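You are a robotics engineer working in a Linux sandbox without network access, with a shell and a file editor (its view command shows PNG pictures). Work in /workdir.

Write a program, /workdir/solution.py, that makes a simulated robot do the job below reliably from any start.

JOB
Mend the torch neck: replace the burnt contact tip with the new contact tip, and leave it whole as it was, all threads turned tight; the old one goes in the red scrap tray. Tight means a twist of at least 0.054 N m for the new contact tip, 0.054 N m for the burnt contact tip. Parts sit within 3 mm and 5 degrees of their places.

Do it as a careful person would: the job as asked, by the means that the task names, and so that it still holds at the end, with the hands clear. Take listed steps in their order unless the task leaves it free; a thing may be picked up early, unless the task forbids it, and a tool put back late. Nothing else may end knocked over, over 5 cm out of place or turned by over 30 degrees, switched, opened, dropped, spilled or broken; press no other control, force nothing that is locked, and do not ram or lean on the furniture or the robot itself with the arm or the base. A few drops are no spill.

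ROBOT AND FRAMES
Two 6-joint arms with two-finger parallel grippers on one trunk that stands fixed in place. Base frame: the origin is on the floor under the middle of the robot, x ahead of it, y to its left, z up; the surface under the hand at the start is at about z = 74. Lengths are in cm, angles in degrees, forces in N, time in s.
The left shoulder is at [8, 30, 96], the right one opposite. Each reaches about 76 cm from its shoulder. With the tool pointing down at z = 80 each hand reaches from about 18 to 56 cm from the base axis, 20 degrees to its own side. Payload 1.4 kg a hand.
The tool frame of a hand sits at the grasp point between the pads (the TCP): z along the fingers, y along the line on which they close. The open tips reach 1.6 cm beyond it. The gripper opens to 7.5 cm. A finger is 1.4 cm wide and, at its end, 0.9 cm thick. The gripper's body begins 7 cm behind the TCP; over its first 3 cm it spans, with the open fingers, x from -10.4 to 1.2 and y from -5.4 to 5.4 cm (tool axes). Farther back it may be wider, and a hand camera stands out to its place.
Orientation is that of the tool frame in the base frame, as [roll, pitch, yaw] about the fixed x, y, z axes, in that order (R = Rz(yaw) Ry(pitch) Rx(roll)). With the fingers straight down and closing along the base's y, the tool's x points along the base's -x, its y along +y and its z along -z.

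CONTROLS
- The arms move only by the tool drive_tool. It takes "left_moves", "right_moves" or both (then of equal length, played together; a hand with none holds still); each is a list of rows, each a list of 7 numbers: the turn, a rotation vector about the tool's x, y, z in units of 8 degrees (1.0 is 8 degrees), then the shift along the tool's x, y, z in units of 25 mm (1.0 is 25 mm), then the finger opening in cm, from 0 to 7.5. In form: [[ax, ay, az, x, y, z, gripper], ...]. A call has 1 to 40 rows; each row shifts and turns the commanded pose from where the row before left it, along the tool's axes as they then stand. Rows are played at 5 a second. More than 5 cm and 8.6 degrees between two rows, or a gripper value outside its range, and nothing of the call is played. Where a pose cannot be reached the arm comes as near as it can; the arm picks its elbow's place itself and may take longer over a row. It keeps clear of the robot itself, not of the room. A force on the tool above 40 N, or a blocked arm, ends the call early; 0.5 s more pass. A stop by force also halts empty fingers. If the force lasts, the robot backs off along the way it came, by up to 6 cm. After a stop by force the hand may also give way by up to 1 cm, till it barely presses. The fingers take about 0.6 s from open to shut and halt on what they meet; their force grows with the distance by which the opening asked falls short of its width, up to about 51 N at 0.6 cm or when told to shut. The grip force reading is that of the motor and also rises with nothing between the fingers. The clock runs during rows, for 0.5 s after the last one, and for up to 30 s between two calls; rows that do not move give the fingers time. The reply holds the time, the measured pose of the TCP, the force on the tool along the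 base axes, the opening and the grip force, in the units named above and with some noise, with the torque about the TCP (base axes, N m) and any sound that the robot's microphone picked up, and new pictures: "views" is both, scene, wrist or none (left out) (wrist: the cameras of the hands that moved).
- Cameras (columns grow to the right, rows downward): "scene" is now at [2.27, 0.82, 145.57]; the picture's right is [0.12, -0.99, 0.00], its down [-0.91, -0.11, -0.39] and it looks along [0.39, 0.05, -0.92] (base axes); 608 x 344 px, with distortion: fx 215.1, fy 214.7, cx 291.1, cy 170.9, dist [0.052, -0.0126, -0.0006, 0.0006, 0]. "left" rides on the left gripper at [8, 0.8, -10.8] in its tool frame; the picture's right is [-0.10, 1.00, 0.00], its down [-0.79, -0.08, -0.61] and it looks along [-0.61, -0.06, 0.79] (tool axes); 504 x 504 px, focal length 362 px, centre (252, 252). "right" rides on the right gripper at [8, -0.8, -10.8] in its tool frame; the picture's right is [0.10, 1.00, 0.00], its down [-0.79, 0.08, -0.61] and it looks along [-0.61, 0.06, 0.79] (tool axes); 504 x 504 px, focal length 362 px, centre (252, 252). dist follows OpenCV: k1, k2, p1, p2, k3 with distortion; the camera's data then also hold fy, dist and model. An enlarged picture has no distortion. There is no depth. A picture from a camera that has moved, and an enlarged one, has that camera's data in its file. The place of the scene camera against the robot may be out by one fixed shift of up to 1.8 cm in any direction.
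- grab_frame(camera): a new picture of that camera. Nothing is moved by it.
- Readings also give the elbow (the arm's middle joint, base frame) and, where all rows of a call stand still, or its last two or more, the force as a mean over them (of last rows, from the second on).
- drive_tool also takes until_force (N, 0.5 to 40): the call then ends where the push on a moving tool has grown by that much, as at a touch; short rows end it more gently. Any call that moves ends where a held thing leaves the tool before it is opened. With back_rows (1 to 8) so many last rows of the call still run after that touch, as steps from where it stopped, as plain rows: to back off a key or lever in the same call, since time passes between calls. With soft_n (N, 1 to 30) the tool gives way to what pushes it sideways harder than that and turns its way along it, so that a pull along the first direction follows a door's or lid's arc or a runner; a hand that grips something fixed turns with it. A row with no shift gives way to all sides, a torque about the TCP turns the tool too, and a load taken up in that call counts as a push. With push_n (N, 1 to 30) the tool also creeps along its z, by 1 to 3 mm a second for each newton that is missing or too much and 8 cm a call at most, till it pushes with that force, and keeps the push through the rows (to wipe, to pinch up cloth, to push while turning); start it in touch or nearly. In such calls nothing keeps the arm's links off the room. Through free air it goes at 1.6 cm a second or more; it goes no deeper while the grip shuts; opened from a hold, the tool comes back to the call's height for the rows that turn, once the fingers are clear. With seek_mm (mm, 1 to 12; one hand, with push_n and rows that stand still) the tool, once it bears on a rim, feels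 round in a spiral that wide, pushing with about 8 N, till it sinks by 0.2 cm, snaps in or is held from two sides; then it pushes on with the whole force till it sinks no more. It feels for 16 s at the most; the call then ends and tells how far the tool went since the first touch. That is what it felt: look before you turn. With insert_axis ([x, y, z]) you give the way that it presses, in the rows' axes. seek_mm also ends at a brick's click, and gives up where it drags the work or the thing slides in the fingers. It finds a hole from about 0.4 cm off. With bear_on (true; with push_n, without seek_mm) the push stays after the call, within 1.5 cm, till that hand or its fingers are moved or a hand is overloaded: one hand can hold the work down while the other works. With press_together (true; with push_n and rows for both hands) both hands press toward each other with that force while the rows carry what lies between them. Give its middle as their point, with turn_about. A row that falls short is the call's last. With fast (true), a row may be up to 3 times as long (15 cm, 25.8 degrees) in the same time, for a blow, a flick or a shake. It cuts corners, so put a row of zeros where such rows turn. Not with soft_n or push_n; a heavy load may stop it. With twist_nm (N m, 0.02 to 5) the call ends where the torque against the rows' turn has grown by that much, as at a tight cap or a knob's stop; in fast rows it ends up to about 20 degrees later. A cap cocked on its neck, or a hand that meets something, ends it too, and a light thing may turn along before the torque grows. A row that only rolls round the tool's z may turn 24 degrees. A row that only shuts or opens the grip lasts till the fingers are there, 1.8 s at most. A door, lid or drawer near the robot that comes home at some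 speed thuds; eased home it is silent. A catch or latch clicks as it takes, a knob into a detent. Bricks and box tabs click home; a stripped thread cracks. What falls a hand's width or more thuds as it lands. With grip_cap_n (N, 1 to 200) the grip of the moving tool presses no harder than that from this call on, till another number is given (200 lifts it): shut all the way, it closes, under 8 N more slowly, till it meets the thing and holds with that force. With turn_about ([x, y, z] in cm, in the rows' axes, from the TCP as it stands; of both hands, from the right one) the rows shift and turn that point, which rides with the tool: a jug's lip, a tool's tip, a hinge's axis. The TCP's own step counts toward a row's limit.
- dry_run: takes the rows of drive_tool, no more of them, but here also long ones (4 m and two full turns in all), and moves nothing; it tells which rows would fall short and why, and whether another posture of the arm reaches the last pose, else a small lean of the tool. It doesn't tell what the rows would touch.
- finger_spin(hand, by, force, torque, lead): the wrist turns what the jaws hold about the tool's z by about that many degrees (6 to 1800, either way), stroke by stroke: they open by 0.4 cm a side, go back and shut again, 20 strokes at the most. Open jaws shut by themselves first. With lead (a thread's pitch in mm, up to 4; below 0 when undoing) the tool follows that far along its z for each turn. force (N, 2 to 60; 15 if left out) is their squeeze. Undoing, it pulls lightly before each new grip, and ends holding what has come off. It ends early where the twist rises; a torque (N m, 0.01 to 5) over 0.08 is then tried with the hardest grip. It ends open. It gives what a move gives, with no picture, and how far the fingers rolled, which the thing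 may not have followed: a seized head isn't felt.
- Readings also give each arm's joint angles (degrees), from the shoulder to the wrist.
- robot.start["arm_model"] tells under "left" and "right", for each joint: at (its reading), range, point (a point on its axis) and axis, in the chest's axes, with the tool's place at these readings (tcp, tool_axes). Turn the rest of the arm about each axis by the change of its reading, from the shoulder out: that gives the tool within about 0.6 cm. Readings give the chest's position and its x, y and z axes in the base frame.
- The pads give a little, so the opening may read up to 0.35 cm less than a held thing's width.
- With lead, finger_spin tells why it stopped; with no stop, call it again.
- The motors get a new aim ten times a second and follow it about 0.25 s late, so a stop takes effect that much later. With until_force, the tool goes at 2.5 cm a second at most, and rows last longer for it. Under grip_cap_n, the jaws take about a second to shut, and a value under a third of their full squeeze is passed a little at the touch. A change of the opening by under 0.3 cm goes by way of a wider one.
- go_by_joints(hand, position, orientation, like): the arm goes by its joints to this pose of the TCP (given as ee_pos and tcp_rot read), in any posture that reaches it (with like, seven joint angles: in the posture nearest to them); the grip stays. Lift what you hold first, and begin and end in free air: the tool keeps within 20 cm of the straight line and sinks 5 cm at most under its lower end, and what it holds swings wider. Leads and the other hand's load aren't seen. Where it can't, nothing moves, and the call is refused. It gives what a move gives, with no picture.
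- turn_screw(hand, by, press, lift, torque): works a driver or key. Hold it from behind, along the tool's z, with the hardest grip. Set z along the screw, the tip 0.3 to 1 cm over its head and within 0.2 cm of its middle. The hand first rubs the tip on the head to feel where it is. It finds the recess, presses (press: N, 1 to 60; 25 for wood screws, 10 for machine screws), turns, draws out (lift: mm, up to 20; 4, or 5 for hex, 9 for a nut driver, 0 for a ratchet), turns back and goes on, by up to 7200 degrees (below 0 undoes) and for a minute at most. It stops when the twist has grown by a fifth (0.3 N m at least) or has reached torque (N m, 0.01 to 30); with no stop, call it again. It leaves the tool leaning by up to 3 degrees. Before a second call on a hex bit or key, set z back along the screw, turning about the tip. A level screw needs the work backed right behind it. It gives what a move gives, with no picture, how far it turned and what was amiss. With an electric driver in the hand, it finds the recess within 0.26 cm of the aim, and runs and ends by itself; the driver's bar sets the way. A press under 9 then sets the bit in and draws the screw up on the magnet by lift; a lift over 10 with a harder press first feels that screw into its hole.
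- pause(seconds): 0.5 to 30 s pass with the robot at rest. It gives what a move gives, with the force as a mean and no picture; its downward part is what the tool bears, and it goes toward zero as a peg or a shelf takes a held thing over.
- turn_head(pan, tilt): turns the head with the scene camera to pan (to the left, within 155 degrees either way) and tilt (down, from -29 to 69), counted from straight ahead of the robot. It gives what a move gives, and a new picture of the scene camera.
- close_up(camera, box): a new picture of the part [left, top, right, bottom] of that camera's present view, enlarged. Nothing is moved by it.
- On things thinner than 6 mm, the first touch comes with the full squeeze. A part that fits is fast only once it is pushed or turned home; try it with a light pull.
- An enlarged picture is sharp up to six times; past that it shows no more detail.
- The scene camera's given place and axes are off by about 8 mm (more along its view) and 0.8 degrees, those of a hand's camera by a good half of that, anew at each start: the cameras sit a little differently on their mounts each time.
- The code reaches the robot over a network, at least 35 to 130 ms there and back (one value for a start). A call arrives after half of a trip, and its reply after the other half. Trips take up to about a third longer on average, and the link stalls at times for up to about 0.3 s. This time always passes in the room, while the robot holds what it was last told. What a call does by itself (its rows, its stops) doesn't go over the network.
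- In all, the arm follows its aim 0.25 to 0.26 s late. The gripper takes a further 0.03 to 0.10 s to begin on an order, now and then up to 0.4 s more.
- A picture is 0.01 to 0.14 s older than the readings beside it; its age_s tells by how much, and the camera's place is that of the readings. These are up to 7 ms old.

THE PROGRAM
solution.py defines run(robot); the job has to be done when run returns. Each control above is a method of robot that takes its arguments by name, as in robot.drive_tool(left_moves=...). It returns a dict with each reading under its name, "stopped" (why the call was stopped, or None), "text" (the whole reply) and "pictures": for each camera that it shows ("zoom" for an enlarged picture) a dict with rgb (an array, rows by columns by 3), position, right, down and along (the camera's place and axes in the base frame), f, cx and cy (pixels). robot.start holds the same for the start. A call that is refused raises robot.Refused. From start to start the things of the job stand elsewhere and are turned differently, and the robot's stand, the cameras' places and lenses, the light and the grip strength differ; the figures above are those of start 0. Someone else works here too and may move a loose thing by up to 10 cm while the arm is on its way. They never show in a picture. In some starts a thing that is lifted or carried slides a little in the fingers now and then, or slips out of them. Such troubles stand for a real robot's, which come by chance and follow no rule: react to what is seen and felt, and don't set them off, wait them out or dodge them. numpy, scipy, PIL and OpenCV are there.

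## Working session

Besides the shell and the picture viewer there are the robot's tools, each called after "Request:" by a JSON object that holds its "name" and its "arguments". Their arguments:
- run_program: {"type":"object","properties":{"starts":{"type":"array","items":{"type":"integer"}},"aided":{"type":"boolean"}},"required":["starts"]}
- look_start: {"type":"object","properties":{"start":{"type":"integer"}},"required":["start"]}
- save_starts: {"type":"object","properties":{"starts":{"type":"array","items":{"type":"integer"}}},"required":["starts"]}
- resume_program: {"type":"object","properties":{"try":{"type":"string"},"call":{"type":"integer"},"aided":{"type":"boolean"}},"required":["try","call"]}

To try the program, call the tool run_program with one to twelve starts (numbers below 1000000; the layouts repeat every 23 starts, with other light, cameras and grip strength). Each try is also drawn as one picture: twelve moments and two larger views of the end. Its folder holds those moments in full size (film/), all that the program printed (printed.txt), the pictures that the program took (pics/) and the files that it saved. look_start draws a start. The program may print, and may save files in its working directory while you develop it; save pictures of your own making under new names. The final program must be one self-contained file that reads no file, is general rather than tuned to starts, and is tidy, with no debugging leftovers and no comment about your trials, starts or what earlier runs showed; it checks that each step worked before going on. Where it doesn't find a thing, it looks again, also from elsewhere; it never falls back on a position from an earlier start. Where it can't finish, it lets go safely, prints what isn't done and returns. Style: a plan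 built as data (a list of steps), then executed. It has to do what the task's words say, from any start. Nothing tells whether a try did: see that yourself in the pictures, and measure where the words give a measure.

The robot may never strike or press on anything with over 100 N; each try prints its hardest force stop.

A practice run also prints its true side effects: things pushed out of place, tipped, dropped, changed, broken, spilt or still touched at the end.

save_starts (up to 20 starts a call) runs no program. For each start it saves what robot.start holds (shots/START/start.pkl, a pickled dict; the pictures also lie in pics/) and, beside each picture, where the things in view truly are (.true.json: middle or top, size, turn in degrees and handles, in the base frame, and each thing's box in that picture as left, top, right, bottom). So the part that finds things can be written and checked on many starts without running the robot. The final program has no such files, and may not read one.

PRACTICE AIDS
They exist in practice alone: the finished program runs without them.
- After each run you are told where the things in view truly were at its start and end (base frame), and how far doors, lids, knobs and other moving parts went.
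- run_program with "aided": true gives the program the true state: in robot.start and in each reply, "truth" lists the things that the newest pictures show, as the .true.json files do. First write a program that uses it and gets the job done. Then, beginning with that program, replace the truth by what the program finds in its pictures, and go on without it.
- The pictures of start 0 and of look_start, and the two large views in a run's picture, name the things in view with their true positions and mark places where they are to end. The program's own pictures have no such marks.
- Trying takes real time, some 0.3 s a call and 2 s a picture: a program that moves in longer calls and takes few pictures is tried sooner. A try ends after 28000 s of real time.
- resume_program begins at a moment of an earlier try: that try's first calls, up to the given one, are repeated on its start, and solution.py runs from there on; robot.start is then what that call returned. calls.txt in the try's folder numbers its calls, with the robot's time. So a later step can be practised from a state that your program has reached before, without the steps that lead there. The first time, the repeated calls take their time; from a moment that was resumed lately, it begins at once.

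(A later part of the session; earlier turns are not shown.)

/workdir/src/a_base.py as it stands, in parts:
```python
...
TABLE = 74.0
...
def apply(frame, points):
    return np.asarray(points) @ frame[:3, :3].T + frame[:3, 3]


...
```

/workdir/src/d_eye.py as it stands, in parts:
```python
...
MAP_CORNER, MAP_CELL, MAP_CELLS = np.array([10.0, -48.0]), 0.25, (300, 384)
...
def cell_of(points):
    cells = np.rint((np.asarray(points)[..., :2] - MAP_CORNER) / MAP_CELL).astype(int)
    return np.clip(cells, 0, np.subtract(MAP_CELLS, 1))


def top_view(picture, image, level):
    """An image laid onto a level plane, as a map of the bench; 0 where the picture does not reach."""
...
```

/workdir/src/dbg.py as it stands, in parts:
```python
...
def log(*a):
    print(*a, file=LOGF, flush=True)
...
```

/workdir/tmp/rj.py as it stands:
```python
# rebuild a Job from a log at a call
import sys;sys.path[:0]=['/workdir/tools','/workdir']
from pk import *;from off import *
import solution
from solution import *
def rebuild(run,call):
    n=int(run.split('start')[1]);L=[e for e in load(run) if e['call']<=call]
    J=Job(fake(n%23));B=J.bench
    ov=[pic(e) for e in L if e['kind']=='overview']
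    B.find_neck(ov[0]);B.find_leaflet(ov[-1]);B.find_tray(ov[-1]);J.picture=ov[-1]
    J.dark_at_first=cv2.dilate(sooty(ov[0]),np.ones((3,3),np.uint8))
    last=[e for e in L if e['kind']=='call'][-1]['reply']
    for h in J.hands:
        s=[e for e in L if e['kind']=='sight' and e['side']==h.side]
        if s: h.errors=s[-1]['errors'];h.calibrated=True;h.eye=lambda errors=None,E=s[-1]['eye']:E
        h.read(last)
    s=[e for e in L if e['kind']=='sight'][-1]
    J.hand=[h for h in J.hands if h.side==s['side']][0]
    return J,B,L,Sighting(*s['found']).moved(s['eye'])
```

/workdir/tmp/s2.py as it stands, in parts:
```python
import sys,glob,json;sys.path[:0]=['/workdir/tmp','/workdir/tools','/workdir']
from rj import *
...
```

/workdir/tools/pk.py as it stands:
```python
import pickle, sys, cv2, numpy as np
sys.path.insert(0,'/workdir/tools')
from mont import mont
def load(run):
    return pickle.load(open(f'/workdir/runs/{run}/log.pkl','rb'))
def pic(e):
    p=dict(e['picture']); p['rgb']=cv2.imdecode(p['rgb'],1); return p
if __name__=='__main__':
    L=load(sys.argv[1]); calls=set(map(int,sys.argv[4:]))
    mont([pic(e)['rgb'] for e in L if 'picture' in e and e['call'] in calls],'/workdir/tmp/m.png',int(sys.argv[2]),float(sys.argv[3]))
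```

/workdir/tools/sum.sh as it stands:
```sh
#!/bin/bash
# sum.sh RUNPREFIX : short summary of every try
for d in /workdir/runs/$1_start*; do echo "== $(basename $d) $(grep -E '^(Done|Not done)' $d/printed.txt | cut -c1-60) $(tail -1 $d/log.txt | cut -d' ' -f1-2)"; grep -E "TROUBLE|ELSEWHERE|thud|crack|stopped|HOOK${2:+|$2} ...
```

Request:
{"name": "run_program", "arguments": {"starts": [200,201,205,209,210,213,217,222], "aided": true}}

```text
start 200: the program ran to its end; ended at 969 s after 525 calls; force stops 0; side effects: none; picture: runs/045_start200/film.png
truly, at the start (base frame, cm): new contact tip middle [37.4, -17.4, 76.1], turned -164.0 degrees; gas nozzle middle [36.7, -12.7, 87.9], turned -135.0 degrees; red scrap tray top [42.7, 8.2, 74.4], turned 45.0 degrees; leaflet middle [54.5, -41.0, 87.3], turned -129.0 degrees; red scrap tray middle [42.7, 8.2, 75.4], turned -135.0 degrees; green plug middle [62.9, 35.6, 74.7], turned -45.0 degrees; black plug middle [67.3, 34.6, 74.7], turned -45.0 degrees; yellow plug middle [68.9, 30.7, 74.7], turned -45.0 degrees; red plug middle [73.3, 29.5, 74.7], turned -45.0 degrees; blue plug middle [74.2, 24.9, 74.7], turned -45.0 degrees
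truly, at the end (base frame, cm): new contact tip middle [36.7, -12.7, 88.9], turned -135.0 degrees; gas nozzle middle [36.7, -12.7, 87.9], turned -43.0 degrees; red scrap tray top [42.7, 8.2, 74.4], turned 45.0 degrees; leaflet middle [54.5, -41.0, 87.3], turned -129.0 degrees; green plug middle [62.9, 35.6, 74.7], turned -45.0 degrees; red scrap tray middle [42.7, 8.2, 75.4], turned -135.0 degrees; black plug middle [67.3, 34.6, 74.7], turned -45.0 degrees
Trouble: the nozzle snapped on askew
Done: the new tip is tight, the nozzle is on, and the burnt tip is in the scrap tray.

start 201: the program ran to its end; ended at 914 s after 509 calls; force stops 0; side effects: none; picture: runs/045_start201/film.png
truly, at the start (base frame, cm): new contact tip middle [44.8, 2.1, 76.1], turned 45.0 degrees; gas nozzle middle [39.9, 7.0, 87.9], turned -90.0 degrees; red scrap tray top [29.4, 26.0, 74.4], turned 90.0 degrees; red scrap tray middle [29.4, 26.0, 75.4], turned -90.0 degrees; leaflet middle [63.3, -6.3, 87.3], turned -76.0 degrees; green plug middle [24.2, 59.7, 74.7], turned 0.0 degrees; black plug middle [28.1, 62.1, 74.7], turned 0.0 degrees
truly, at the end (base frame, cm): new contact tip middle [39.9, 7.0, 88.9], turned 129.0 degrees; gas nozzle middle [39.9, 7.0, 87.9], turned -91.0 degrees; burnt contact tip middle [30.9, 25.4, 75.0], turned 66.0 degrees; red scrap tray top [29.4, 26.0, 74.4], turned 90.0 degrees; red scrap tray middle [29.4, 26.0, 75.4], turned -90.0 degrees; green plug middle [24.2, 59.7, 74.7], turned 0.0 degrees; yellow plug middle [32.0, 60.5, 74.7], turned 0.0 degrees; blue plug middle [39.8, 60.1, 74.7], turned 0.0 degrees; red plug middle [35.9, 62.7, 74.7], turned 0.0 degrees
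Trouble: the nozzle snapped on askew
Done: the new tip is tight, the nozzle is on, and the burnt tip is in the scrap tray.

start 205: the program ran to its end; ended at 1120 s after 568 calls; force stops 0; side effects: tn nozzle on the floor; picture: runs/045_start205/film.png
truly, at the start (base frame, cm): new contact tip middle [41.5, -17.8, 76.1], turned 79.0 degrees; gas nozzle middle [43.8, -12.7, 87.9], turned -135.0 degrees; red scrap tray top [49.8, 8.2, 74.4], turned 45.0 degrees; red scrap tray middle [49.8, 8.2, 75.4], turned -135.0 degrees; leaflet middle [73.0, -27.6, 87.3], turned -135.0 degrees; green plug middle [69.9, 35.6, 74.7], turned -45.0 degrees; black plug middle [74.4, 34.6, 74.7], turned -45.0 degrees; yellow plug middle [76.0, 30.7, 74.7], turned -45.0 degrees; red plug middle [80.3, 29.5, 74.7], turned -45.0 degrees; blue plug middle [81.2, 24.9, 74.7], turned -45.0 degrees
truly, at the end (base frame, cm): new contact tip middle [43.8, -12.7, 88.9], turned 129.0 degrees; burnt contact tip middle [49.8, 8.3, 75.0], turned -50.0 degrees; red scrap tray top [49.8, 8.2, 74.4], turned 45.0 degrees; red scrap tray middle [49.8, 8.2, 75.4], turned -135.0 degrees
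Trouble: the nozzle has to be gripped anew
Trouble: the left arm stopped: stopped in row 9 (left hand): the held thing left the tool; the commanded pose is now the measured one
Trouble: the nozzle is not to be seen
Trouble: the nozzle is not to be seen
Trouble: the nozzle is not to be seen
Trouble: the nozzle is not to be seen
Trouble: the nozzle is not to be seen
Trouble: the nozzle is not to be seen
Trouble: the nozzle is not to be seen
Trouble: the nozzle is not to be seen
Not done: set the nozzle on the neck; push the nozzle home

start 209: the program ran to its end; ended at 930 s after 519 calls; force stops 0; side effects: none; picture: runs/045_start209/film.png
truly, at the start (base frame, cm): gas nozzle middle [44.9, 7.0, 87.9], turned -90.0 degrees; red scrap tray top [34.4, 26.0, 74.4], turned 90.0 degrees; red scrap tray middle [34.4, 26.0, 75.4], turned -90.0 degrees; blue plug middle [44.8, 60.1, 74.7], turned 0.0 degrees; leaflet middle [71.8, 17.6, 87.3], turned -71.0 degrees
truly, at the end (base frame, cm): new contact tip middle [44.9, 7.0, 88.9], turned 42.0 degrees; gas nozzle middle [44.9, 7.0, 87.9], turned -98.0 degrees; burnt contact tip middle [34.8, 25.9, 76.5], turned -9.0 degrees; red scrap tray top [34.4, 26.0, 74.4], turned 90.0 degrees; red scrap tray middle [34.4, 26.0, 75.4], turned -90.0 degrees; green plug middle [29.2, 59.7, 74.7], turned 0.0 degrees; yellow plug middle [37.0, 60.5, 74.7], turned 0.0 degrees; black plug middle [33.1, 62.1, 74.7], turned 0.0 degrees; blue plug middle [44.8, 60.1, 74.7], turned 0.0 degrees
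Trouble: the nozzle snapped on askew
Done: the new tip is tight, the nozzle is on, and the burnt tip is in the scrap tray.

start 210: the program ran to its end; ended at 978 s after 530 calls; force stops 0; side effects: none; picture: runs/045_start210/film.png
truly, at the start (base frame, cm): new contact tip middle [62.4, 7.8, 76.1], turned -151.0 degrees; gas nozzle middle [44.9, 7.0, 87.9], turned -90.0 degrees; red scrap tray top [36.6, 4.9, 74.4], turned 49.0 degrees; red scrap tray middle [36.6, 4.9, 75.4], turned -131.0 degrees; blue plug middle [44.8, 60.1, 74.7], turned 0.0 degrees; yellow plug middle [37.0, 60.5, 74.7], turned 0.0 degrees; red plug middle [40.9, 62.7, 74.7], turned 0.0 degrees
truly, at the end (base frame, cm): new contact tip middle [44.9, 7.0, 88.9], turned -87.0 degrees; gas nozzle middle [44.9, 7.0, 87.9], turned -84.0 degrees; red scrap tray top [36.6, 4.9, 74.4], turned 49.0 degrees; green plug middle [29.2, 59.7, 74.7], turned 0.0 degrees; yellow plug middle [37.0, 60.5, 74.7], turned 0.0 degrees; black plug middle [33.1, 62.1, 74.7], turned 0.0 degrees; red scrap tray middle [36.6, 4.9, 75.4], turned -131.0 degrees
Trouble: the scrap tray has moved
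Trouble: the nozzle snapped on askew
Done: the new tip is tight, the nozzle is on, and the burnt tip is in the scrap tray.

start 213: the program ran to its end; ended at 886 s after 488 calls; force stops 0; side effects: none; picture: runs/045_start213/film.png
truly, at the start (base frame, cm): new contact tip middle [49.4, -21.4, 76.1], turned 2.0 degrees; gas nozzle middle [44.9, -13.0, 87.9], turned -90.0 degrees; red scrap tray top [34.4, 6.0, 74.4], turned 90.0 degrees; yellow plug middle [37.0, 40.5, 74.7], turned 0.0 degrees; blue plug middle [44.8, 40.1, 74.7], turned 0.0 degrees; red plug middle [40.9, 42.7, 74.7], turned 0.0 degrees; black plug middle [33.1, 42.1, 74.7], turned 0.0 degrees; green plug middle [29.2, 39.7, 74.7], turned 0.0 degrees; red scrap tray middle [34.4, 6.0, 75.4], turned -90.0 degrees; leaflet middle [74.3, -3.8, 87.3], turned -74.0 degrees
truly, at the end (base frame, cm): new contact tip middle [44.9, -13.0, 88.9], turned 78.0 degrees; gas nozzle middle [44.9, -13.0, 87.9], turned 1.0 degrees; red scrap tray top [34.4, 6.0, 74.4], turned 90.0 degrees; green plug middle [29.2, 39.7, 74.7], turned 0.0 degrees; black plug middle [33.1, 42.1, 74.7], turned 0.0 degrees; yellow plug middle [37.0, 40.5, 74.7], turned 0.0 degrees; red plug middle [40.9, 42.7, 74.7], turned 0.0 degrees; blue plug middle [44.8, 40.1, 74.7], turned 0.0 degrees; red scrap tray middle [34.4, 6.0, 75.4], turned -90.0 degrees
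Trouble: the nozzle snapped on askew
Done: the new tip is tight, the nozzle is on, and the burnt tip is in the scrap tray.

start 217: the program ran to its end; ended at 1034 s after 542 calls; force stops 0; side effects: none; picture: runs/045_start217/film.png
truly, at the start (base frame, cm): new contact tip middle [40.4, -13.8, 76.1], turned -81.0 degrees; gas nozzle middle [43.8, -12.7, 87.9], turned -135.0 degrees; red scrap tray top [49.8, 8.2, 74.4], turned 45.0 degrees; leaflet middle [61.4, -24.8, 87.3], turned -119.0 degrees; red scrap tray middle [49.8, 8.2, 75.4], turned -135.0 degrees; green plug middle [69.9, 35.6, 74.7], turned -45.0 degrees; black plug middle [74.4, 34.6, 74.7], turned -45.0 degrees; yellow plug middle [76.0, 30.7, 74.7], turned -45.0 degrees; red plug middle [80.3, 29.5, 74.7], turned -45.0 degrees; blue plug middle [81.2, 24.9, 74.7], turned -45.0 degrees
truly, at the end (base frame, cm): new contact tip middle [43.8, -12.7, 88.9], turned -35.0 degrees; gas nozzle middle [43.7, -12.7, 87.9], turned -129.0 degrees; burnt contact tip middle [49.7, 8.0, 75.0], turned -50.0 degrees; red scrap tray top [49.8, 8.2, 74.4], turned 45.0 degrees; leaflet middle [61.4, -24.8, 87.3], turned -119.0 degrees; red scrap tray middle [49.8, 8.2, 75.4], turned -135.0 degrees
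Trouble: a place is out of the left arm's reach
Trouble: the nozzle snapped on askew
Done: the new tip is tight, the nozzle is on, and the burnt tip is in the scrap tray.

start 222: the program ran to its end; ended at 948 s after 515 calls; force stops 0; side effects: none; picture: runs/045_start222/film.png
truly, at the start (base frame, cm): new contact tip middle [43.5, -17.8, 76.1], turned -87.0 degrees; gas nozzle middle [44.9, -13.0, 87.9], turned -90.0 degrees; red scrap tray top [34.4, 6.0, 74.4], turned 90.0 degrees; yellow plug middle [37.0, 40.5, 74.7], turned 0.0 degrees; blue plug middle [44.8, 40.1, 74.7], turned 0.0 degrees; red plug middle [40.9, 42.7, 74.7], turned 0.0 degrees; black plug middle [33.1, 42.1, 74.7], turned 0.0 degrees; green plug middle [29.2, 39.7, 74.7], turned 0.0 degrees; red scrap tray middle [34.4, 6.0, 75.4], turned -90.0 degrees; leaflet middle [64.1, -1.1, 87.3], turned -94.0 degrees
truly, at the end (base frame, cm): new contact tip middle [44.9, -13.0, 88.9], turned -47.0 degrees; gas nozzle middle [44.8, -13.0, 87.9], turned -4.0 degrees; burnt contact tip middle [34.9, 6.3, 76.5], turned -121.0 degrees; red scrap tray top [34.4, 6.0, 74.4], turned 90.0 degrees; green plug middle [29.2, 39.7, 74.7], turned 0.0 degrees; black plug middle [33.1, 42.1, 74.7], turned 0.0 degrees; yellow plug middle [37.0, 40.5, 74.7], turned 0.0 degrees; red plug middle [40.9, 42.7, 74.7], turned 0.0 degrees; blue plug middle [44.8, 40.1, 74.7], turned 0.0 degrees; red scrap tray middle [34.4, 6.0, 75.4], turned -90.0 degrees
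Trouble: the nozzle snapped on askew
Done: the new tip is tight, the nozzle is on, and the burnt tip is in the scrap tray.
```

```bash
cd /workdir; bash tools/sum.sh 045 "push_power|TRUE gas nozzle.*87\.[89]" | cut -c1-140; echo; grep -n "" runs/045_start205/log.txt | sed -n '/set the nozzle/,$p' | cut -c1-200 | head -70
```

```text
== 045_start200 Done: the new tip is tight, the nozzle is on, and the burnt  #524 t964
#1   TRUE gas nozzle [36.7, -12.7, 87.9] tilt 0 yaw -135.0
HOOK far left 53 16
#436 t845 push_power most=18.195643879297588 lean=29.858728033154147
#458   TRUE gas nozzle [36.7, -12.7, 87.9] tilt 0 yaw -74.0
HOOK seating 0.02 0.3
#486 t921 TROUBLE what=the nozzle snapped on askew
#508 t946 push_power most=34.92140081649328 lean=15.408635250796582
#516   TRUE gas nozzle [36.7, -12.7, 87.9] tilt 0 yaw -43.0
HOOK seating -0.05 0.3
== 045_start201 Done: the new tip is tight, the nozzle is on, and the burnt  #508 t907
#1   TRUE gas nozzle [39.9, 7.0, 87.9] tilt 0 yaw -90.0
HOOK far right 49 21
#430 t815 push_power most=19.977198277083197 lean=37.48626633468839
#438   TRUE gas nozzle [39.9, 7.0, 87.9] tilt 1 yaw -88.0
HOOK seating -0.06 0.8
#463 t859 TROUBLE what=the nozzle snapped on askew
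#491 t889 push_power most=23.635987663163114 lean=21.719793114232207
#500   TRUE gas nozzle [39.9, 7.0, 87.9] tilt 1 yaw -91.0
HOOK seating -0.05 0.4
== 045_start205 Not done: set the nozzle on the neck; push the nozzle home #568 t1120
#1   TRUE gas nozzle [43.8, -12.7, 87.9] tilt 0 yaw -135.0
HOOK far left 56 22
HOOK far left 56 30
#413 t820 TROUBLE what=the nozzle has to be gripped anew
HOOK far left 56 21
#437 !! drive_tool stopped in row 9 (left hand): the held thing left the tool; the commanded pose is now the measured one ['heard: thud, thu
#455 t898 TROUBLE what=the nozzle is not to be seen
#470 t927 TROUBLE what=the nozzle is not to be seen
#485 t956 TROUBLE what=the nozzle is not to be seen
#500 t986 TROUBLE what=the nozzle is not to be seen
#515 t1016 TROUBLE what=the nozzle is not to be seen
#530 t1046 TROUBLE what=the nozzle is not to be seen
#545 t1076 TROUBLE what=the nozzle is not to be seen
#560 t1105 TROUBLE what=the nozzle is not to be seen
== 045_start209 Done: the new tip is tight, the nozzle is on, and the burnt  #518 t925
#1   TRUE gas nozzle [44.9, 7.0, 87.9] tilt 0 yaw -90.0
HOOK far right 53 18
#444 t830 push_power most=19.21698290381486 lean=27.94253421456435
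#453   TRUE gas nozzle [44.9, 7.0, 87.9] tilt 0 yaw -93.0
HOOK seating 0.07 0.5
#480 t883 TROUBLE what=the nozzle snapped on askew
#502 t907 push_power most=26.84400648404292 lean=14.347949820036723
#510   TRUE gas nozzle [44.9, 7.0, 87.9] tilt 1 yaw -98.0
HOOK seating -0.12 0.8
== 045_start210 Done: the new tip is tight, the nozzle is on, and the burnt  #529 t973
#1   TRUE gas nozzle [44.9, 7.0, 87.9] tilt 0 yaw -90.0
#200 t380 TROUBLE what=the scrap tray has moved
HOOK far right 55 13
#441 t855 push_power most=17.173136233946327 lean=29.592310866459528
#463   TRUE gas nozzle [44.9, 7.0, 87.9] tilt 0 yaw -90.0
HOOK seating -0.03 0.1
#490 t929 TROUBLE what=the nozzle snapped on askew
#512 t954 push_power most=33.01263813933547 lean=14.8685792789818
#521   TRUE gas nozzle [44.9, 7.0, 87.9] tilt 1 yaw -84.0
HOOK seating -0.0 0.7
== 045_start213 Done: the new tip is tight, the nozzle is on, and the burnt  #487 t881
#1   TRUE gas nozzle [44.9, -13.0, 87.9] tilt 0 yaw -90.0
HOOK far left 58 6
#402 t767 push_power most=16.278606207236113 lean=36.118181424601964
#424   TRUE gas nozzle [44.9, -13.0, 87.9] tilt 0 yaw -30.0
HOOK seating 0.03 0.4
#449 t839 TROUBLE what=the nozzle snapped on askew
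#469 t862 push_power most=30.84577251466822 lean=14.55442101375218
#479   TRUE gas nozzle [44.8, -13.0, 87.9] tilt 1 yaw 1.0
HOOK seating -0.09 0.9
== 045_start217 Done: the new tip is tight, the nozzle is on, and the burnt  #541 t1029
#1   TRUE gas nozzle [43.8, -12.7, 87.9] tilt 0 yaw -135.0
#247 t459 TROUBLE what=a place is out of the left arm's reach
HOOK far left 58 1
#451 t903 push_power most=13.424422666368903 lean=52.51219031931596
#476   TRUE gas nozzle [43.8, -12.6, 87.9] tilt 0 yaw -136.0
HOOK seating 0.01 0.2
#501 t982 TROUBLE what=the nozzle snapped on askew
#524 t1010 push_power most=31.004218316575017 lean=14.704962956659728
#533   TRUE gas nozzle [43.7, -12.7, 87.9] tilt 1 yaw -129.0
HOOK seating -0.06 1.2
== 045_start222 Done: the new tip is tight, the nozzle is on, and the burnt  #514 t943
#1   TRUE gas nozzle [44.9, -13.0, 87.9] tilt 0 yaw -90.0
HOOK far left 59 7
#424 t820 push_power most=13.322969373745153 lean=37.217621512441596
#449   TRUE gas nozzle [44.9, -13.0, 87.9] tilt 0 yaw -34.0
HOOK seating -0.04 0.2
#477 t901 TROUBLE what=the nozzle snapped on askew
#497 t924 push_power most=37.6452262182946 lean=15.105409180013737
#506   TRUE gas nozzle [44.8, -13.0, 87.9] tilt 1 yaw -4.0
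HOOK seating -0.11 1.3

194:#354 t734 STEP name=set the nozzle on the neck
195:#356 t738 overview
196:#356 t738 tray tray=[50.75 10.25 45.  ] score=0.7689844369888306
197:#356 t738 survey name=nozzle likely=[(array([35.01, -7.09, 74.  ]), array([0., 0., 1.]), np.float64(0.89))]
198:HOOK far left 56 22
199:#356 t738 grip name=nozzle hand=left yaw=0 lean=30
200:#358 t743 fingertip side_=-1 at=(np.int64(203), np.int64(276)) top=103.99195861816406
201:#359 t743 fingertip side_=1 at=(np.int64(202), np.int64(280)) top=100.55088806152344
202:#361 t750 fingertip side_=-1 at=(np.int64(203), np.int64(276)) top=210.1062469482422
203:#362 t750 fingertip side_=1 at=(np.int64(202), np.int64(280)) top=213.20236206054688
204:#364 t750 sight HOLDER q0.82 s0.69 room [ 43.59 -11.99  84.39] [1.9 1.9] tool [ 0.08 -1.11 13.92] [-23.6   1.8]
205:calibrate [-0.32  0.1   0.11 -0.08  2.03 -0.77  0.09  0.06 -0.01 -0.34 -0.23 -0.22 -0.02 -0.14  0.03 -0.15  0.64 -0.  ] rms 0.16
206:#366 t754 fingertip side_=-1 at=(np.int64(203), np.int64(276)) top=307.2641296386719
207:#367 t754 fingertip side_=1 at=(np.int64(203), np.int64(280)) top=292.73736572265625
208:#369 t754 sight HOLDER q0.86 s0.76 room [ 43.96 -11.08  84.35] [1.3 0.4] tool [ 4.88 -0.04  9.82] [-39.7   0.9]
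209:calibrate [-0.59  0.79 -0.94 -1.1   1.   -1.86  0.4  -0.46 -0.08 -0.52 -0.13 -0.33  0.33  0.71  0.16 -0.61  1.62  0.  ] rms 0.70
210:#371 t758 fingertip side_=-1 at=(np.int64(203), np.int64(276)) top=408.1804504394531
211:#372 t758 fingertip side_=1 at=(np.int64(203), np.int64(280)) top=342.4933166503906
212:#374 t758 sight HOLDER q0.85 s0.73 room [ 44.57 -10.61  84.41] [0.4 1.2] tool [ 0.83 -0.21  9.82] [-27.3   0.9]
213:calibrate [-0.5   0.75 -0.84 -1.28  1.32 -1.77  0.27 -0.17 -0.01 -0.56 -0.14 -0.35  0.31  0.87  0.15 -0.65  1.51  0.01] rms 0.67
214:#376 t763 fingertip side_=-1 at=(np.int64(203), np.int64(276)) top=501.7148132324219
215:#377 t763 fingertip side_=1 at=(np.int64(203), np.int64(280)) top=454.9013671875
216:#379 t763 sight HOLDER q0.79 s0.87 room [ 44.52 -10.9   84.62] [0.5 0.8] tool [ 0.49 -0.25  9.38] [-40.1   1. ]
217:calibrate [-0.51  0.62 -0.3  -1.51  1.53 -1.94 -0.05  0.38  0.19 -0.51 -0.11 -0.32  0.4   0.65  0.2  -0.5   1.29  0.01] rms 0.72
218:#382 t768 sight HOLDER q0.80 s0.87 room [ 44.32 -10.7   84.39] [0.5 0.8] tool [ 5.93 -0.17  8.92] [-44.1   1.2]
219:calibrate [-0.53  0.09  0.04 -1.36  1.62 -1.96  0.16  0.33  0.18 -0.46 -0.06 -0.29  0.54  0.43  0.29 -0.39  1.15  0.01] rms 0.73
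220:#385 t773 sight HOLDER q0.79 s0.72 room [ 44.21 -11.15  84.71] [0.5 0.9] tool [ 2.45 -0.07 10.76] [-27.4   0.4]
221:calibrate [-0.66 -0.41 -0.26 -1.11  1.6  -2.1   0.59  0.27  1.01 -0.42 -0.1  -0.26  0.41  0.22  0.23 -0.44  1.07  0.01] rms 1.38
222:#388 t776 sight HOLDER q0.82 s0.71 room [ 44.23 -10.82  84.35] [0.3 0.7] tool [ 0.9  -0.29  9.53] [-23.4   0.6]
223:calibrate [-0.64 -0.32 -0.18 -1.05  1.61 -2.13  0.52  0.2   0.87 -0.42 -0.13 -0.26  0.32  0.22  0.18 -0.38  1.09  0.01] rms 1.38
224:#392 t784 sight NOZZLE q0.94 s1.01 room [34.76 -7.51 74.08] [0.3 0.8] tool [ 0.91 -0.67 10.98] [-28.2   0.7]
225:#395 t788 sight NOZZLE q0.95 s0.95 room [34.76 -7.51 74.02] [0.3 0.7] tool [ 0.76 -0.05  6.32] [-27.8   0.7]
226:#397 t791 sight NOZZLE q0.91 s0.96 room [34.78 -7.48 74.  ] [0.  1.1] tool [0.86 0.05 2.91] [-27.7   0.7]
227:#399 t794 settle miss=[ 0.08  0.05 -0.03 -0.52  0.04  0.75] tries=1
228:#400 t794 sight NOZZLE q0.93 s0.95 room [34.76 -7.49 73.97] [0.3 0.8] tool [ 1.26 -0.01  3.11] [-27.9   1. ]
229:#403   TRUE gas nozzle [33.8, -8.6, 78.7] tilt 1 yaw -123.0
230:#404   TRUE gas nozzle [32.4, -6.6, 83.2] tilt 2 yaw -123.0
231:#405 t802 sight NOZZLE q0.90 s0.89 room [32.93 -5.06 79.8 ] [ 0.7 -0.7] tool [ 1.26 -0.01  3.1 ] [-27.9   0.5]
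232:HOOK far left 56 30
233:#405 t802 put_down point=[38.47 -0.25 74.  ] yaw=0 lean=29 bare=5.599999904632568 first=True
234:#406   TRUE gas nozzle [37.4, -1.6, 80.7] tilt 2 yaw -114.0
235:#407 t810 sight NOZZLE q0.90 s0.91 room [37.77  0.02 77.19] [ 1.4 -0.6] tool [ 1.26 -0.01  3.1 ] [-27.9   0.4]
236:#409   TRUE gas nozzle [37.5, -1.4, 77.9] tilt 2 yaw -113.0
237:#410   TRUE gas nozzle [38.0, -1.9, 77.5] tilt 0 yaw -113.0
238:#410 t815 down rest=[-0.04 -0.08 -0.18] force=[-1.   1.5  3.6]
239:#413 t820 TROUBLE what=the nozzle has to be gripped anew
240:#420 t833 overview
241:#420 t833 tray tray=[50.75 10.25 45.  ] score=0.7725196480751038
242:#420 t833 survey name=nozzle likely=[(array([38.75,  0.12, 74.  ]), array([0., 0., 1.]), np.float64(0.91))]
243:#420 t833 STEP name=set the nozzle on the neck
244:#421 t833 overview
245:#421 t833 tray tray=[50.75 10.25 45.  ] score=0.7706437706947327
246:#421 t833 survey name=nozzle likely=[(array([38.76,  0.12, 74.  ]), array([0., 0., 1.]), np.float64(0.91))]
247:HOOK far left 56 21
248:#421 t833 grip name=nozzle hand=left yaw=0 lean=38
249:#425 t844 sight NOZZLE q0.93 s0.98 room [38.67 -0.17 73.99] [-0.   0.6] tool [ 0.63 -0.21 10.72] [-34.3   0. ]
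250:#428 t848 sight NOZZLE q0.93 s0.96 room [38.57 -0.28 73.91] [0.1 0.5] tool [ 1.12 -0.22  6.22] [-34.5   0.5]
251:#430 t851 sight NOZZLE q0.92 s0.97 room [38.63 -0.28 73.89] [-0.6  1.3] tool [ 1.09 -0.13  2.79] [-33.9   0.5]
252:#432 t853 settle miss=[ 0.15 -0.02  0.15  0.73 -0.07 -0.92] tries=1
253:#433 t853 sight NOZZLE q0.92 s0.97 room [38.59 -0.26 73.86] [-0.6  1.2] tool [ 1.52 -0.03  2.71] [-34.6  -0. ]
254:#436   TRUE gas nozzle [37.6, -1.5, 77.5] tilt 0 yaw -117.0
255:#437   TRUE gas nozzle [33.1, 10.7, 12.4] tilt 97 yaw 51.0
256:#437 !! drive_tool stopped in row 9 (left hand): the held thing left the tool; the commanded pose is now the measured one ['heard: thud, thud', 'stopped in row 9 (left hand): the held thing left t
257:#437 t861 TROUBLE what=the left arm stopped: stopped in row 9 (left hand): the held thing left the tool; the commanded pose is now the measured one
258:#438   TRUE gas nozzle [17.5, -14.7, 1.3] tilt 90 yaw 31.0
259:#439   TRUE gas nozzle [11.2, -18.4, 1.3] tilt 90 yaw -150.0
260:#440   TRUE gas nozzle [6.7, -21.1, 1.3] tilt 90 yaw -149.0
261:#441   TRUE gas nozzle [2.7, -23.5, 1.3] tilt 90 yaw 31.0
262:#446 t875 sight NOZZLE q0.21 s0.34 room [ 46.62 -13.01  81.23] [ 1.9 -1.9] tool [-0.91 -0.04 15.73] [-26.2  -0.1]
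263:#448 t882 overview
```

View /workdir/runs/045_start205/film.png

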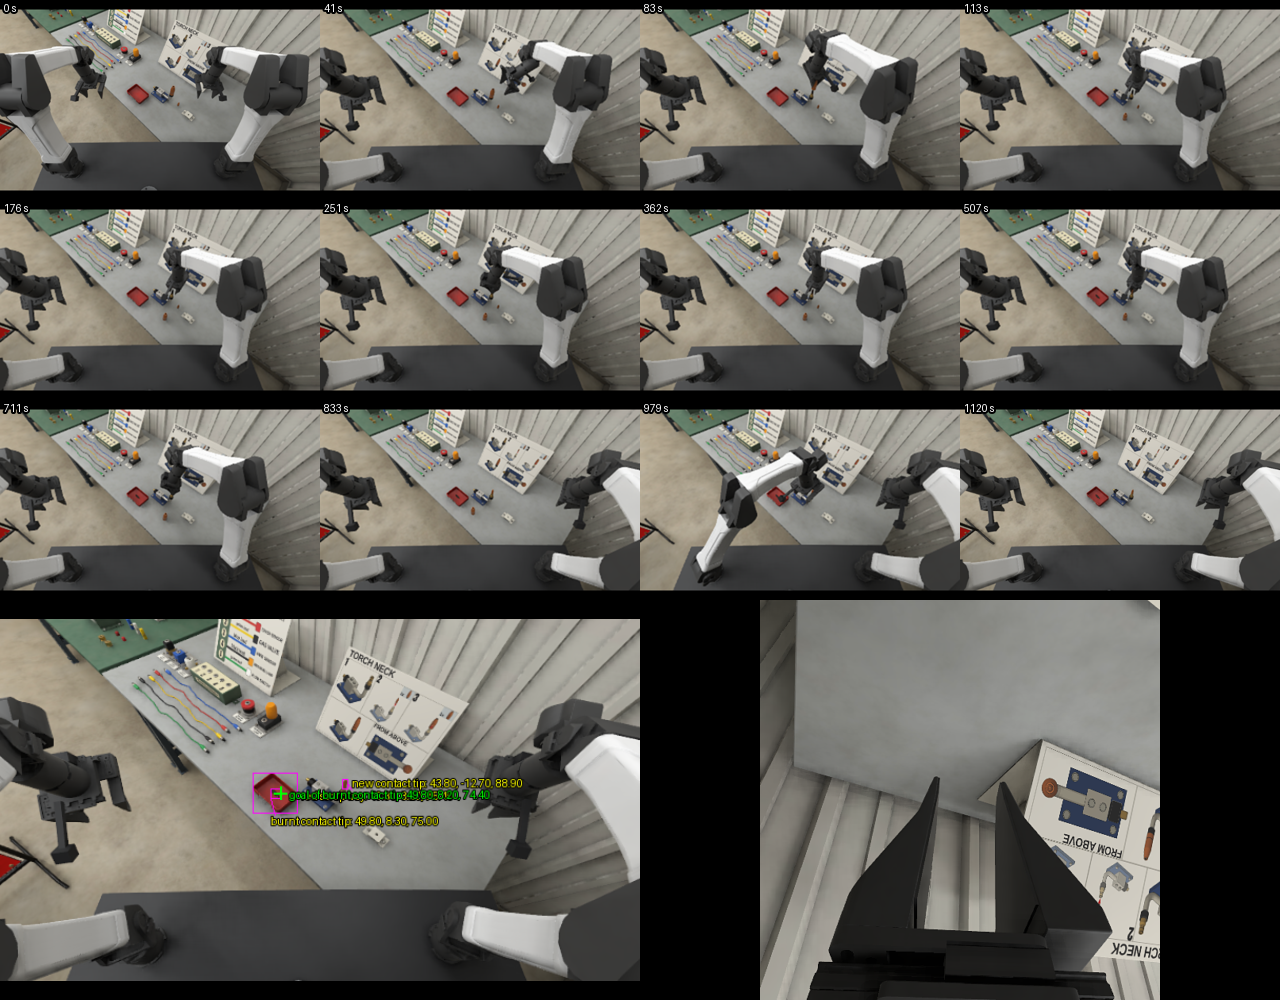

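```bash
cd /workdir; for f in runs/0[234]*/log.txt; do if grep -qE "HOOK dropped|left the tool|slipped out" $f; then echo "== $f"; grep -nE -B2 -A7 "HOOK dropped|left the tool|slipped out" $f | grep -E "HOOK dropped|TRUE|slipped out|TROUBLE what=the .* arm stopped" | cut -c1-110 | head -7; fi; done 2>/dev/null | grep -vE "tray" | head -230
```

```text
== runs/027_start36/log.txt
44-#57   TRUE gas nozzle [35.2, -19.9, 75.3] tilt 90 yaw 24.0
46:#57 t98 TROUBLE what=the right arm stopped: stopped in row 27 (right hand): the held thing left the tool; t
== runs/031_start34/log.txt
55-#64   TRUE gas nozzle [26.7, 6.0, 75.3] tilt 90 yaw -174.0
57:#64 t106 TROUBLE what=the left arm stopped: stopped in row 23 (left hand): the held thing left the tool; th
== runs/031_start36/log.txt
210-#380   TRUE gas nozzle [34.0, -13.4, 77.4] tilt 0 yaw -179.0
212:#380 t821 TROUBLE what=the right arm stopped: stopped in row 9 (right hand): the held thing left the tool;
== runs/032_start0/log.txt
144-#230   TRUE new contact tip [46.1, -11.1, 74.6] tilt 90 yaw -59.0
145:HOOK dropped new tip 7 14 [ 49.14 -10.69  90.5 ]
146:#230 t481 TROUBLE what=the new tip slipped out of the fingers
300-#403   TRUE gas nozzle [32.0, -0.7, 75.3] tilt 90 yaw 140.0
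302:#403 t847 TROUBLE what=the right arm stopped: stopped in row 14 (right hand): the held thing left the tool
303-#404   TRUE gas nozzle [30.9, 0.2, 75.3] tilt 90 yaw 141.0
== runs/032_start1/log.txt
114-#199   TRUE burnt contact tip [49.9, -0.5, 74.6] tilt 90 yaw 7.0
115:HOOK dropped burnt tip 1 15 [43.08 -2.04 92.14]
116:#199 t414 TROUBLE what=the burnt tip slipped out of the fingers
== runs/032_start10/log.txt
113-#192   TRUE burnt contact tip [43.8, -12.7, 89.4] tilt 0 yaw -27.0
114:HOOK dropped burnt tip 2 15 [46.28 -8.55 91.32]
115:#193 t400 TROUBLE what=the burnt tip slipped out of the fingers
== runs/032_start11/log.txt
112-#183   TRUE burnt contact tip [38.1, 3.0, 74.6] tilt 90 yaw -126.0
114:#183 t385 TROUBLE what=the left arm stopped: stopped in row 14 (left hand): the held thing left the tool; 
== runs/032_start18/log.txt
210-#389   TRUE gas nozzle [44.5, -3.2, 75.3] tilt 90 yaw 171.0
211:HOOK dropped nozzle 14 17 [43.66  2.52 96.14]
212:#389 t835 TROUBLE what=the nozzle slipped out of the fingers
== runs/032_start2/log.txt
138-#217   TRUE new contact tip [38.9, 0.3, 76.1] tilt 5 yaw 45.0
139-#218   TRUE new contact tip [39.0, 0.2, 76.1] tilt 0 yaw 45.0
140:HOOK dropped new tip 3 12 [38.76  1.55 87.72]
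141:#218 t460 TROUBLE what=the new tip slipped out of the fingers
== runs/032_start3/log.txt
60-#68   TRUE gas nozzle [30.5, 19.8, 75.3] tilt 91 yaw -112.0
62:HOOK dropped nozzle 12 20 [33.74 20.23 93.09]
63:#69 t119 TROUBLE what=the nozzle slipped out of the fingers
221-#415   TRUE gas nozzle [34.1, 23.4, 75.3] tilt 90 yaw -61.0
223:#415 t907 TROUBLE what=the left arm stopped: stopped in row 20 (left hand): the held thing left the tool; 
== runs/032_start4/log.txt
107-#185   TRUE burnt contact tip [51.9, -7.9, 76.3] tilt 33 yaw 14.0
108:HOOK dropped burnt tip 9 12 [ 49.83 -13.18  84.28]
109:#186 t399 TROUBLE what=the burnt tip slipped out of the fingers
== runs/032_start5/log.txt
215-#382   TRUE gas nozzle [45.2, -2.9, 88.9] tilt 5 yaw -101.0
216:HOOK dropped nozzle 19 19 [43.21 -1.58 95.38]
217:#383 t864 TROUBLE what=the nozzle slipped out of the fingers
== runs/032_start6/log.txt
111-#191   TRUE burnt contact tip [36.0, 2.8, 76.5] tilt 0 yaw 5.0
113:HOOK dropped burnt tip 11 15 [36.51  4.28 85.  ]
114:#192 t398 TROUBLE what=the burnt tip slipped out of the fingers
153-#227   TRUE gas nozzle [39.3, -20.1, 75.3] tilt 90 yaw -91.0
155:#227 t476 TROUBLE what=the right arm stopped: stopped in row 9 (right hand): the held thing left the tool;
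173-#253   TRUE gas nozzle [39.2, -20.1, 76.9] tilt 90 yaw -91.0
174-#254   TRUE gas nozzle [36.1, -19.6, 75.3] tilt 90 yaw -93.0
== runs/032_start7/log.txt
210-#391   TRUE gas nozzle [34.8, -8.1, 75.3] tilt 90 yaw -35.0
211:HOOK dropped nozzle 12 17 [36.21 -6.13 96.28]
212:#391 t835 TROUBLE what=the nozzle slipped out of the fingers
== runs/032_start9/log.txt
133-#220   TRUE new contact tip [40.9, -8.9, 74.6] tilt 90 yaw 157.0
135:HOOK dropped new tip 10 18 [42.93 -8.07 91.7 ]
136:#221 t466 TROUBLE what=the new tip slipped out of the fingers
== runs/034_start0/log.txt
57-#66   TRUE gas nozzle [39.1, -16.9, 75.3] tilt 90 yaw 15.0
59:#66 t117 TROUBLE what=the right arm stopped: stopped in row 29 (right hand): the held thing left the tool; 
114-#202   TRUE burnt contact tip [44.9, -8.0, 89.4] tilt 0 yaw 28.0
115:HOOK dropped burnt tip 2 13 [45.13 -6.33 91.81]
116:#203 t423 TROUBLE what=the burnt tip slipped out of the fingers
== runs/034_start1/log.txt
59-#66   TRUE gas nozzle [44.8, -3.2, 88.8] tilt 4 yaw -91.0
60:HOOK dropped nozzle 2 16 [41.02 -3.95 95.04]
61:#67 t122 TROUBLE what=the nozzle slipped out of the fingers
== runs/034_start11/log.txt
113-#184   TRUE burnt contact tip [31.9, -4.3, 74.6] tilt 90 yaw -64.0
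114:HOOK dropped burnt tip 2 13 [34.45 10.3  92.16]
115:#184 t381 TROUBLE what=the burnt tip slipped out of the fingers
== runs/034_start12/log.txt
138-#229   TRUE new contact tip [34.7, 2.4, 74.8] tilt 107 yaw -122.0
139:HOOK dropped new tip 12 12 [41.93 -3.13 93.09]
140:#230 t476 TROUBLE what=the new tip slipped out of the fingers
== runs/034_start13/log.txt
58-#66   TRUE gas nozzle [30.5, -15.8, 75.3] tilt 90 yaw 132.0
60:#66 t120 TROUBLE what=the right arm stopped: stopped in row 27 (right hand): the held thing left the tool; 
116-#204   TRUE burnt contact tip [34.7, -10.9, 74.6] tilt 90 yaw 65.0
117:HOOK dropped burnt tip 1 13 [39.21 -6.49 92.64]
118:#204 t419 TROUBLE what=the burnt tip slipped out of the fingers
279-#465   TRUE gas nozzle [28.5, -5.2, 75.3] tilt 90 yaw -148.0
281:#465 t985 TROUBLE what=the right arm stopped: stopped in row 7 (right hand): the held thing left the tool;
== runs/034_start14/log.txt
114-#196   TRUE burnt contact tip [38.4, 7.3, 75.6] tilt 90 yaw -90.0
116:HOOK dropped burnt tip 2 14 [38.71  3.7  92.02]
117:#197 t397 TROUBLE what=the burnt tip slipped out of the fingers
== runs/034_start15/log.txt
57-#63   TRUE gas nozzle [34.6, -12.3, 75.3] tilt 90 yaw -20.0
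59:#63 t111 TROUBLE what=the right arm stopped: stopped in row 15 (right hand): the held thing left the tool; 
136-#221   TRUE new contact tip [44.8, -19.9, 74.6] tilt 90 yaw -81.0
138:HOOK dropped new tip 10 14 [ 40.76 -17.96  90.79]
139:#222 t446 TROUBLE what=the new tip slipped out of the fingers
159-#246   TRUE new contact tip [51.3, -15.6, 74.6] tilt 90 yaw -160.0
161:#246 t496 TROUBLE what=the right arm stopped: stopped in row 2 (right hand): the held thing left the tool;
== runs/034_start16/log.txt
115-#189   TRUE burnt contact tip [28.5, -16.0, 74.6] tilt 90 yaw 129.0
116:HOOK dropped burnt tip 2 13 [ 36.72 -11.9   92.37]
117:#189 t387 TROUBLE what=the burnt tip slipped out of the fingers
== runs/034_start17/log.txt
142-#234   TRUE new contact tip [44.3, -0.4, 74.6] tilt 90 yaw -153.0
143:HOOK dropped new tip 12 14 [37.22  3.75 93.17]
144:#234 t479 TROUBLE what=the new tip slipped out of the fingers
== runs/034_start18/log.txt
220-#386   TRUE gas nozzle [14.3, 11.9, 5.8] tilt 90 yaw 164.0
222:HOOK dropped nozzle 15 17 [43.04  2.61 96.08]
223:#386 t832 TROUBLE what=the nozzle slipped out of the fingers
== runs/034_start19/log.txt
113-#197   TRUE burnt contact tip [39.9, 7.0, 89.4] tilt 0 yaw 25.0
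114:HOOK dropped burnt tip 1 13 [38.8   8.99 92.9 ]
115:#198 t409 TROUBLE what=the burnt tip slipped out of the fingers
== runs/034_start7/log.txt
139-#221   TRUE new contact tip [47.0, -6.1, 74.6] tilt 90 yaw 133.0
140:HOOK dropped new tip 12 12 [39.17 -3.98 92.97]
141:#221 t455 TROUBLE what=the new tip slipped out of the fingers
== runs/035_start104/log.txt
113:#225 t458 TROUBLE what=the right arm stopped: stopped in row 9 (right hand): the held thing left the tool;
== runs/038_start208/log.txt
212-#388   TRUE gas nozzle [39.5, -4.5, 75.3] tilt 90 yaw -53.0
214:#388 t856 TROUBLE what=the right arm stopped: stopped in row 10 (right hand): the held thing left the tool
== runs/040_start200/log.txt
138-#226   TRUE new contact tip [36.5, -23.7, 74.6] tilt 90 yaw 168.0
140:#226 t418 TROUBLE what=the right arm stopped: stopped in row 11 (right hand): the held thing left the tool
== runs/040_start201/log.txt
136-#217   TRUE new contact tip [48.1, 0.6, 74.6] tilt 90 yaw 64.0
138:#217 t390 TROUBLE what=the left arm stopped: stopped in row 9 (left hand): the held thing left the tool; t
274-#439   TRUE gas nozzle [31.9, -0.8, 76.5] tilt 90 yaw 146.0
275-#440   TRUE gas nozzle [28.9, 3.3, 75.3] tilt 90 yaw -25.0
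277:#440 t866 TROUBLE what=the left arm stopped: stopped in row 13 (left hand): the held thing left the tool; 
291-#467   TRUE gas nozzle [28.6, 3.6, 76.9] tilt 90 yaw -43.0
292-#468   TRUE gas nozzle [39.4, -1.4, 75.2] tilt 90 yaw 151.0
== runs/040_start205/log.txt
59-#67   TRUE gas nozzle [29.5, -9.7, 75.3] tilt 90 yaw -71.0
60:#67 t88 TROUBLE what=the nozzle slipped out of the fingers
== runs/040_start207/log.txt
230-#418   TRUE gas nozzle [34.5, -2.8, 77.2] tilt 90 yaw 44.0
231-#419   TRUE gas nozzle [37.8, -2.9, 75.2] tilt 90 yaw 52.0
233:#419 t824 TROUBLE what=the right arm stopped: stopped in row 9 (right hand): the held thing left the tool;
334-#596   TRUE gas nozzle [43.5, -9.8, 75.3] tilt 90 yaw 124.0
336:#596 t1102 TROUBLE what=the right arm stopped: stopped in row 6 (right hand): the held thing left the tool
== runs/045_start205/log.txt
254-#436   TRUE gas nozzle [37.6, -1.5, 77.5] tilt 0 yaw -117.0
255-#437   TRUE gas nozzle [33.1, 10.7, 12.4] tilt 97 yaw 51.0
257:#437 t861 TROUBLE what=the left arm stopped: stopped in row 9 (left hand): the held thing left the tool; t
258-#438   TRUE gas nozzle [17.5, -14.7, 1.3] tilt 90 yaw 31.0
259-#439   TRUE gas nozzle [11.2, -18.4, 1.3] tilt 90 yaw -150.0
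260-#440   TRUE gas nozzle [6.7, -21.1, 1.3] tilt 90 yaw -149.0
261-#441   TRUE gas nozzle [2.7, -23.5, 1.3] tilt 90 yaw 31.0
```

```bash
cd /workdir; cat > tmp/s3.py <<'EOF'
import sys,glob,json;sys.path[:0]=['/workdir/tmp','/workdir/tools','/workdir']
from rj import *
np.set_printoptions(precision=1,suppress=True,linewidth=200)
tiles=[]
for n in range(23):
    run=[r for r in sorted(glob.glob('/workdir/runs/03[3-9]_start*/log.pkl')) if int(r.split('start')[1].split('/')[0])%23==n][-1].split('/')[-2]
    J,B,L,hold=rebuild(run,30)
    pd=[e for e in load(run) if e['kind']=='put_down'][0]
    P=J.picture
    top=np.dstack([top_view(P,P['rgb'][...,c],TABLE) for c in range(3)]).astype(np.uint8).copy()
    bare=B.bare(P);m=(bare>0).astype(np.uint8)
    hull=cv2.convexHull(cv2.findNonZero(m));cv2.polylines(top,[hull],True,(0,255,0),1)
    inl=cv2.distanceTransform(cv2.fillConvexPoly(np.zeros_like(m),hull,1),cv2.DIST_L2,5)*MAP_CELL
    for p,c in((pd['point'],(255,0,255)),(B.neck,(255,255,0))):
        cv2.circle(top,tuple(int(x) for x in cell_of(p)[::-1]),4,c,-1)
    print(n,run,'neck inland',inl[tuple(cell_of(B.neck))].round(1),'spot',inl[tuple(cell_of(pd['point']))].round(1),'fixture frame',apply(np.linalg.inv(B.fixture),pd['point']))
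    t=top[::-1,::-1].copy();cv2.putText(t,str(n),(5,20),0,0.7,(255,255,0),2);tiles.append(t)
tiles.append(np.zeros_like(t))
M=np.vstack([np.hstack(tiles[i:i+6]) for i in range(0,24,6)])
cv2.imwrite('m.png',cv2.resize(M,None,fx=0.8,fy=0.8,interpolation=cv2.INTER_AREA)[...,::-1])
EOF
cd tmp; python3 s3.py
```

```text
0 038_start207 neck inland 22.2 spot 13.0 fixture frame [-4.1  9.1 -0. ]
1 038_start208 neck inland 21.8 spot 12.5 fixture frame [-4.1  9.1 -0. ]
2 036_start117 neck inland 21.8 spot 10.0 fixture frame [ 2.5 11.7 -0. ]
3 036_start118 neck inland 22.0 spot 7.5 fixture frame [10.6 14.6 -0. ]
4 036_start119 neck inland 21.7 spot 10.5 fixture frame [ 4.2 11.2 -0. ]
5 039_start212 neck inland 22.0 spot 10.2 fixture frame [ 2.5 11.7  0. ]
6 039_start213 neck inland 21.2 spot 11.4 fixture frame [-2.1  9.8 -0. ]
7 039_start214 neck inland 21.8 spot 12.0 fixture frame [-2.1  9.8 -0. ]
8 039_start215 neck inland 20.5 spot 8.8 fixture frame [ 2.5 11.7 -0. ]
9 039_start216 neck inland 21.8 spot 10.0 fixture frame [ 2.5 11.7 -0. ]
10 039_start217 neck inland 22.1 spot 23.1 fixture frame [-5.1 -6.2 -0. ]
11 039_start218 neck inland 16.2 spot 24.2 fixture frame [-5.9 -8.  -0. ]
12 039_start219 neck inland 20.8 spot 26.2 fixture frame [-5.9 -5.4 -0. ]
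13 039_start220 neck inland 21.2 spot 11.2 fixture frame [-2.1  9.8 -0. ]
14 039_start221 neck inland 21.5 spot 31.5 fixture frame [  6.6 -10.   -0. ]
15 039_start222 neck inland 21.8 spot 11.8 fixture frame [-0. 10. -0.]
16 039_start223 neck inland 17.8 spot 10.0 fixture frame [-4.3  6.7  0. ]
17 038_start201 neck inland 20.8 spot 14.5 fixture frame [-4.7  6.5 -0. ]
18 035_start110 neck inland 21.8 spot 14.5 fixture frame [-3.3  7.3 -0. ]
19 038_start203 neck inland 20.8 spot 14.2 fixture frame [-4.7  6.5 -0. ]
20 036_start112 neck inland 21.8 spot 11.8 fixture frame [-1.9  9.8 -0. ]
21 038_start205 neck inland 21.7 spot 12.4 fixture frame [-3.5  9.4 -0. ]
22 038_start206 neck inland 21.8 spot 10.5 fixture frame [ 8.2 11.3 -0. ]
```

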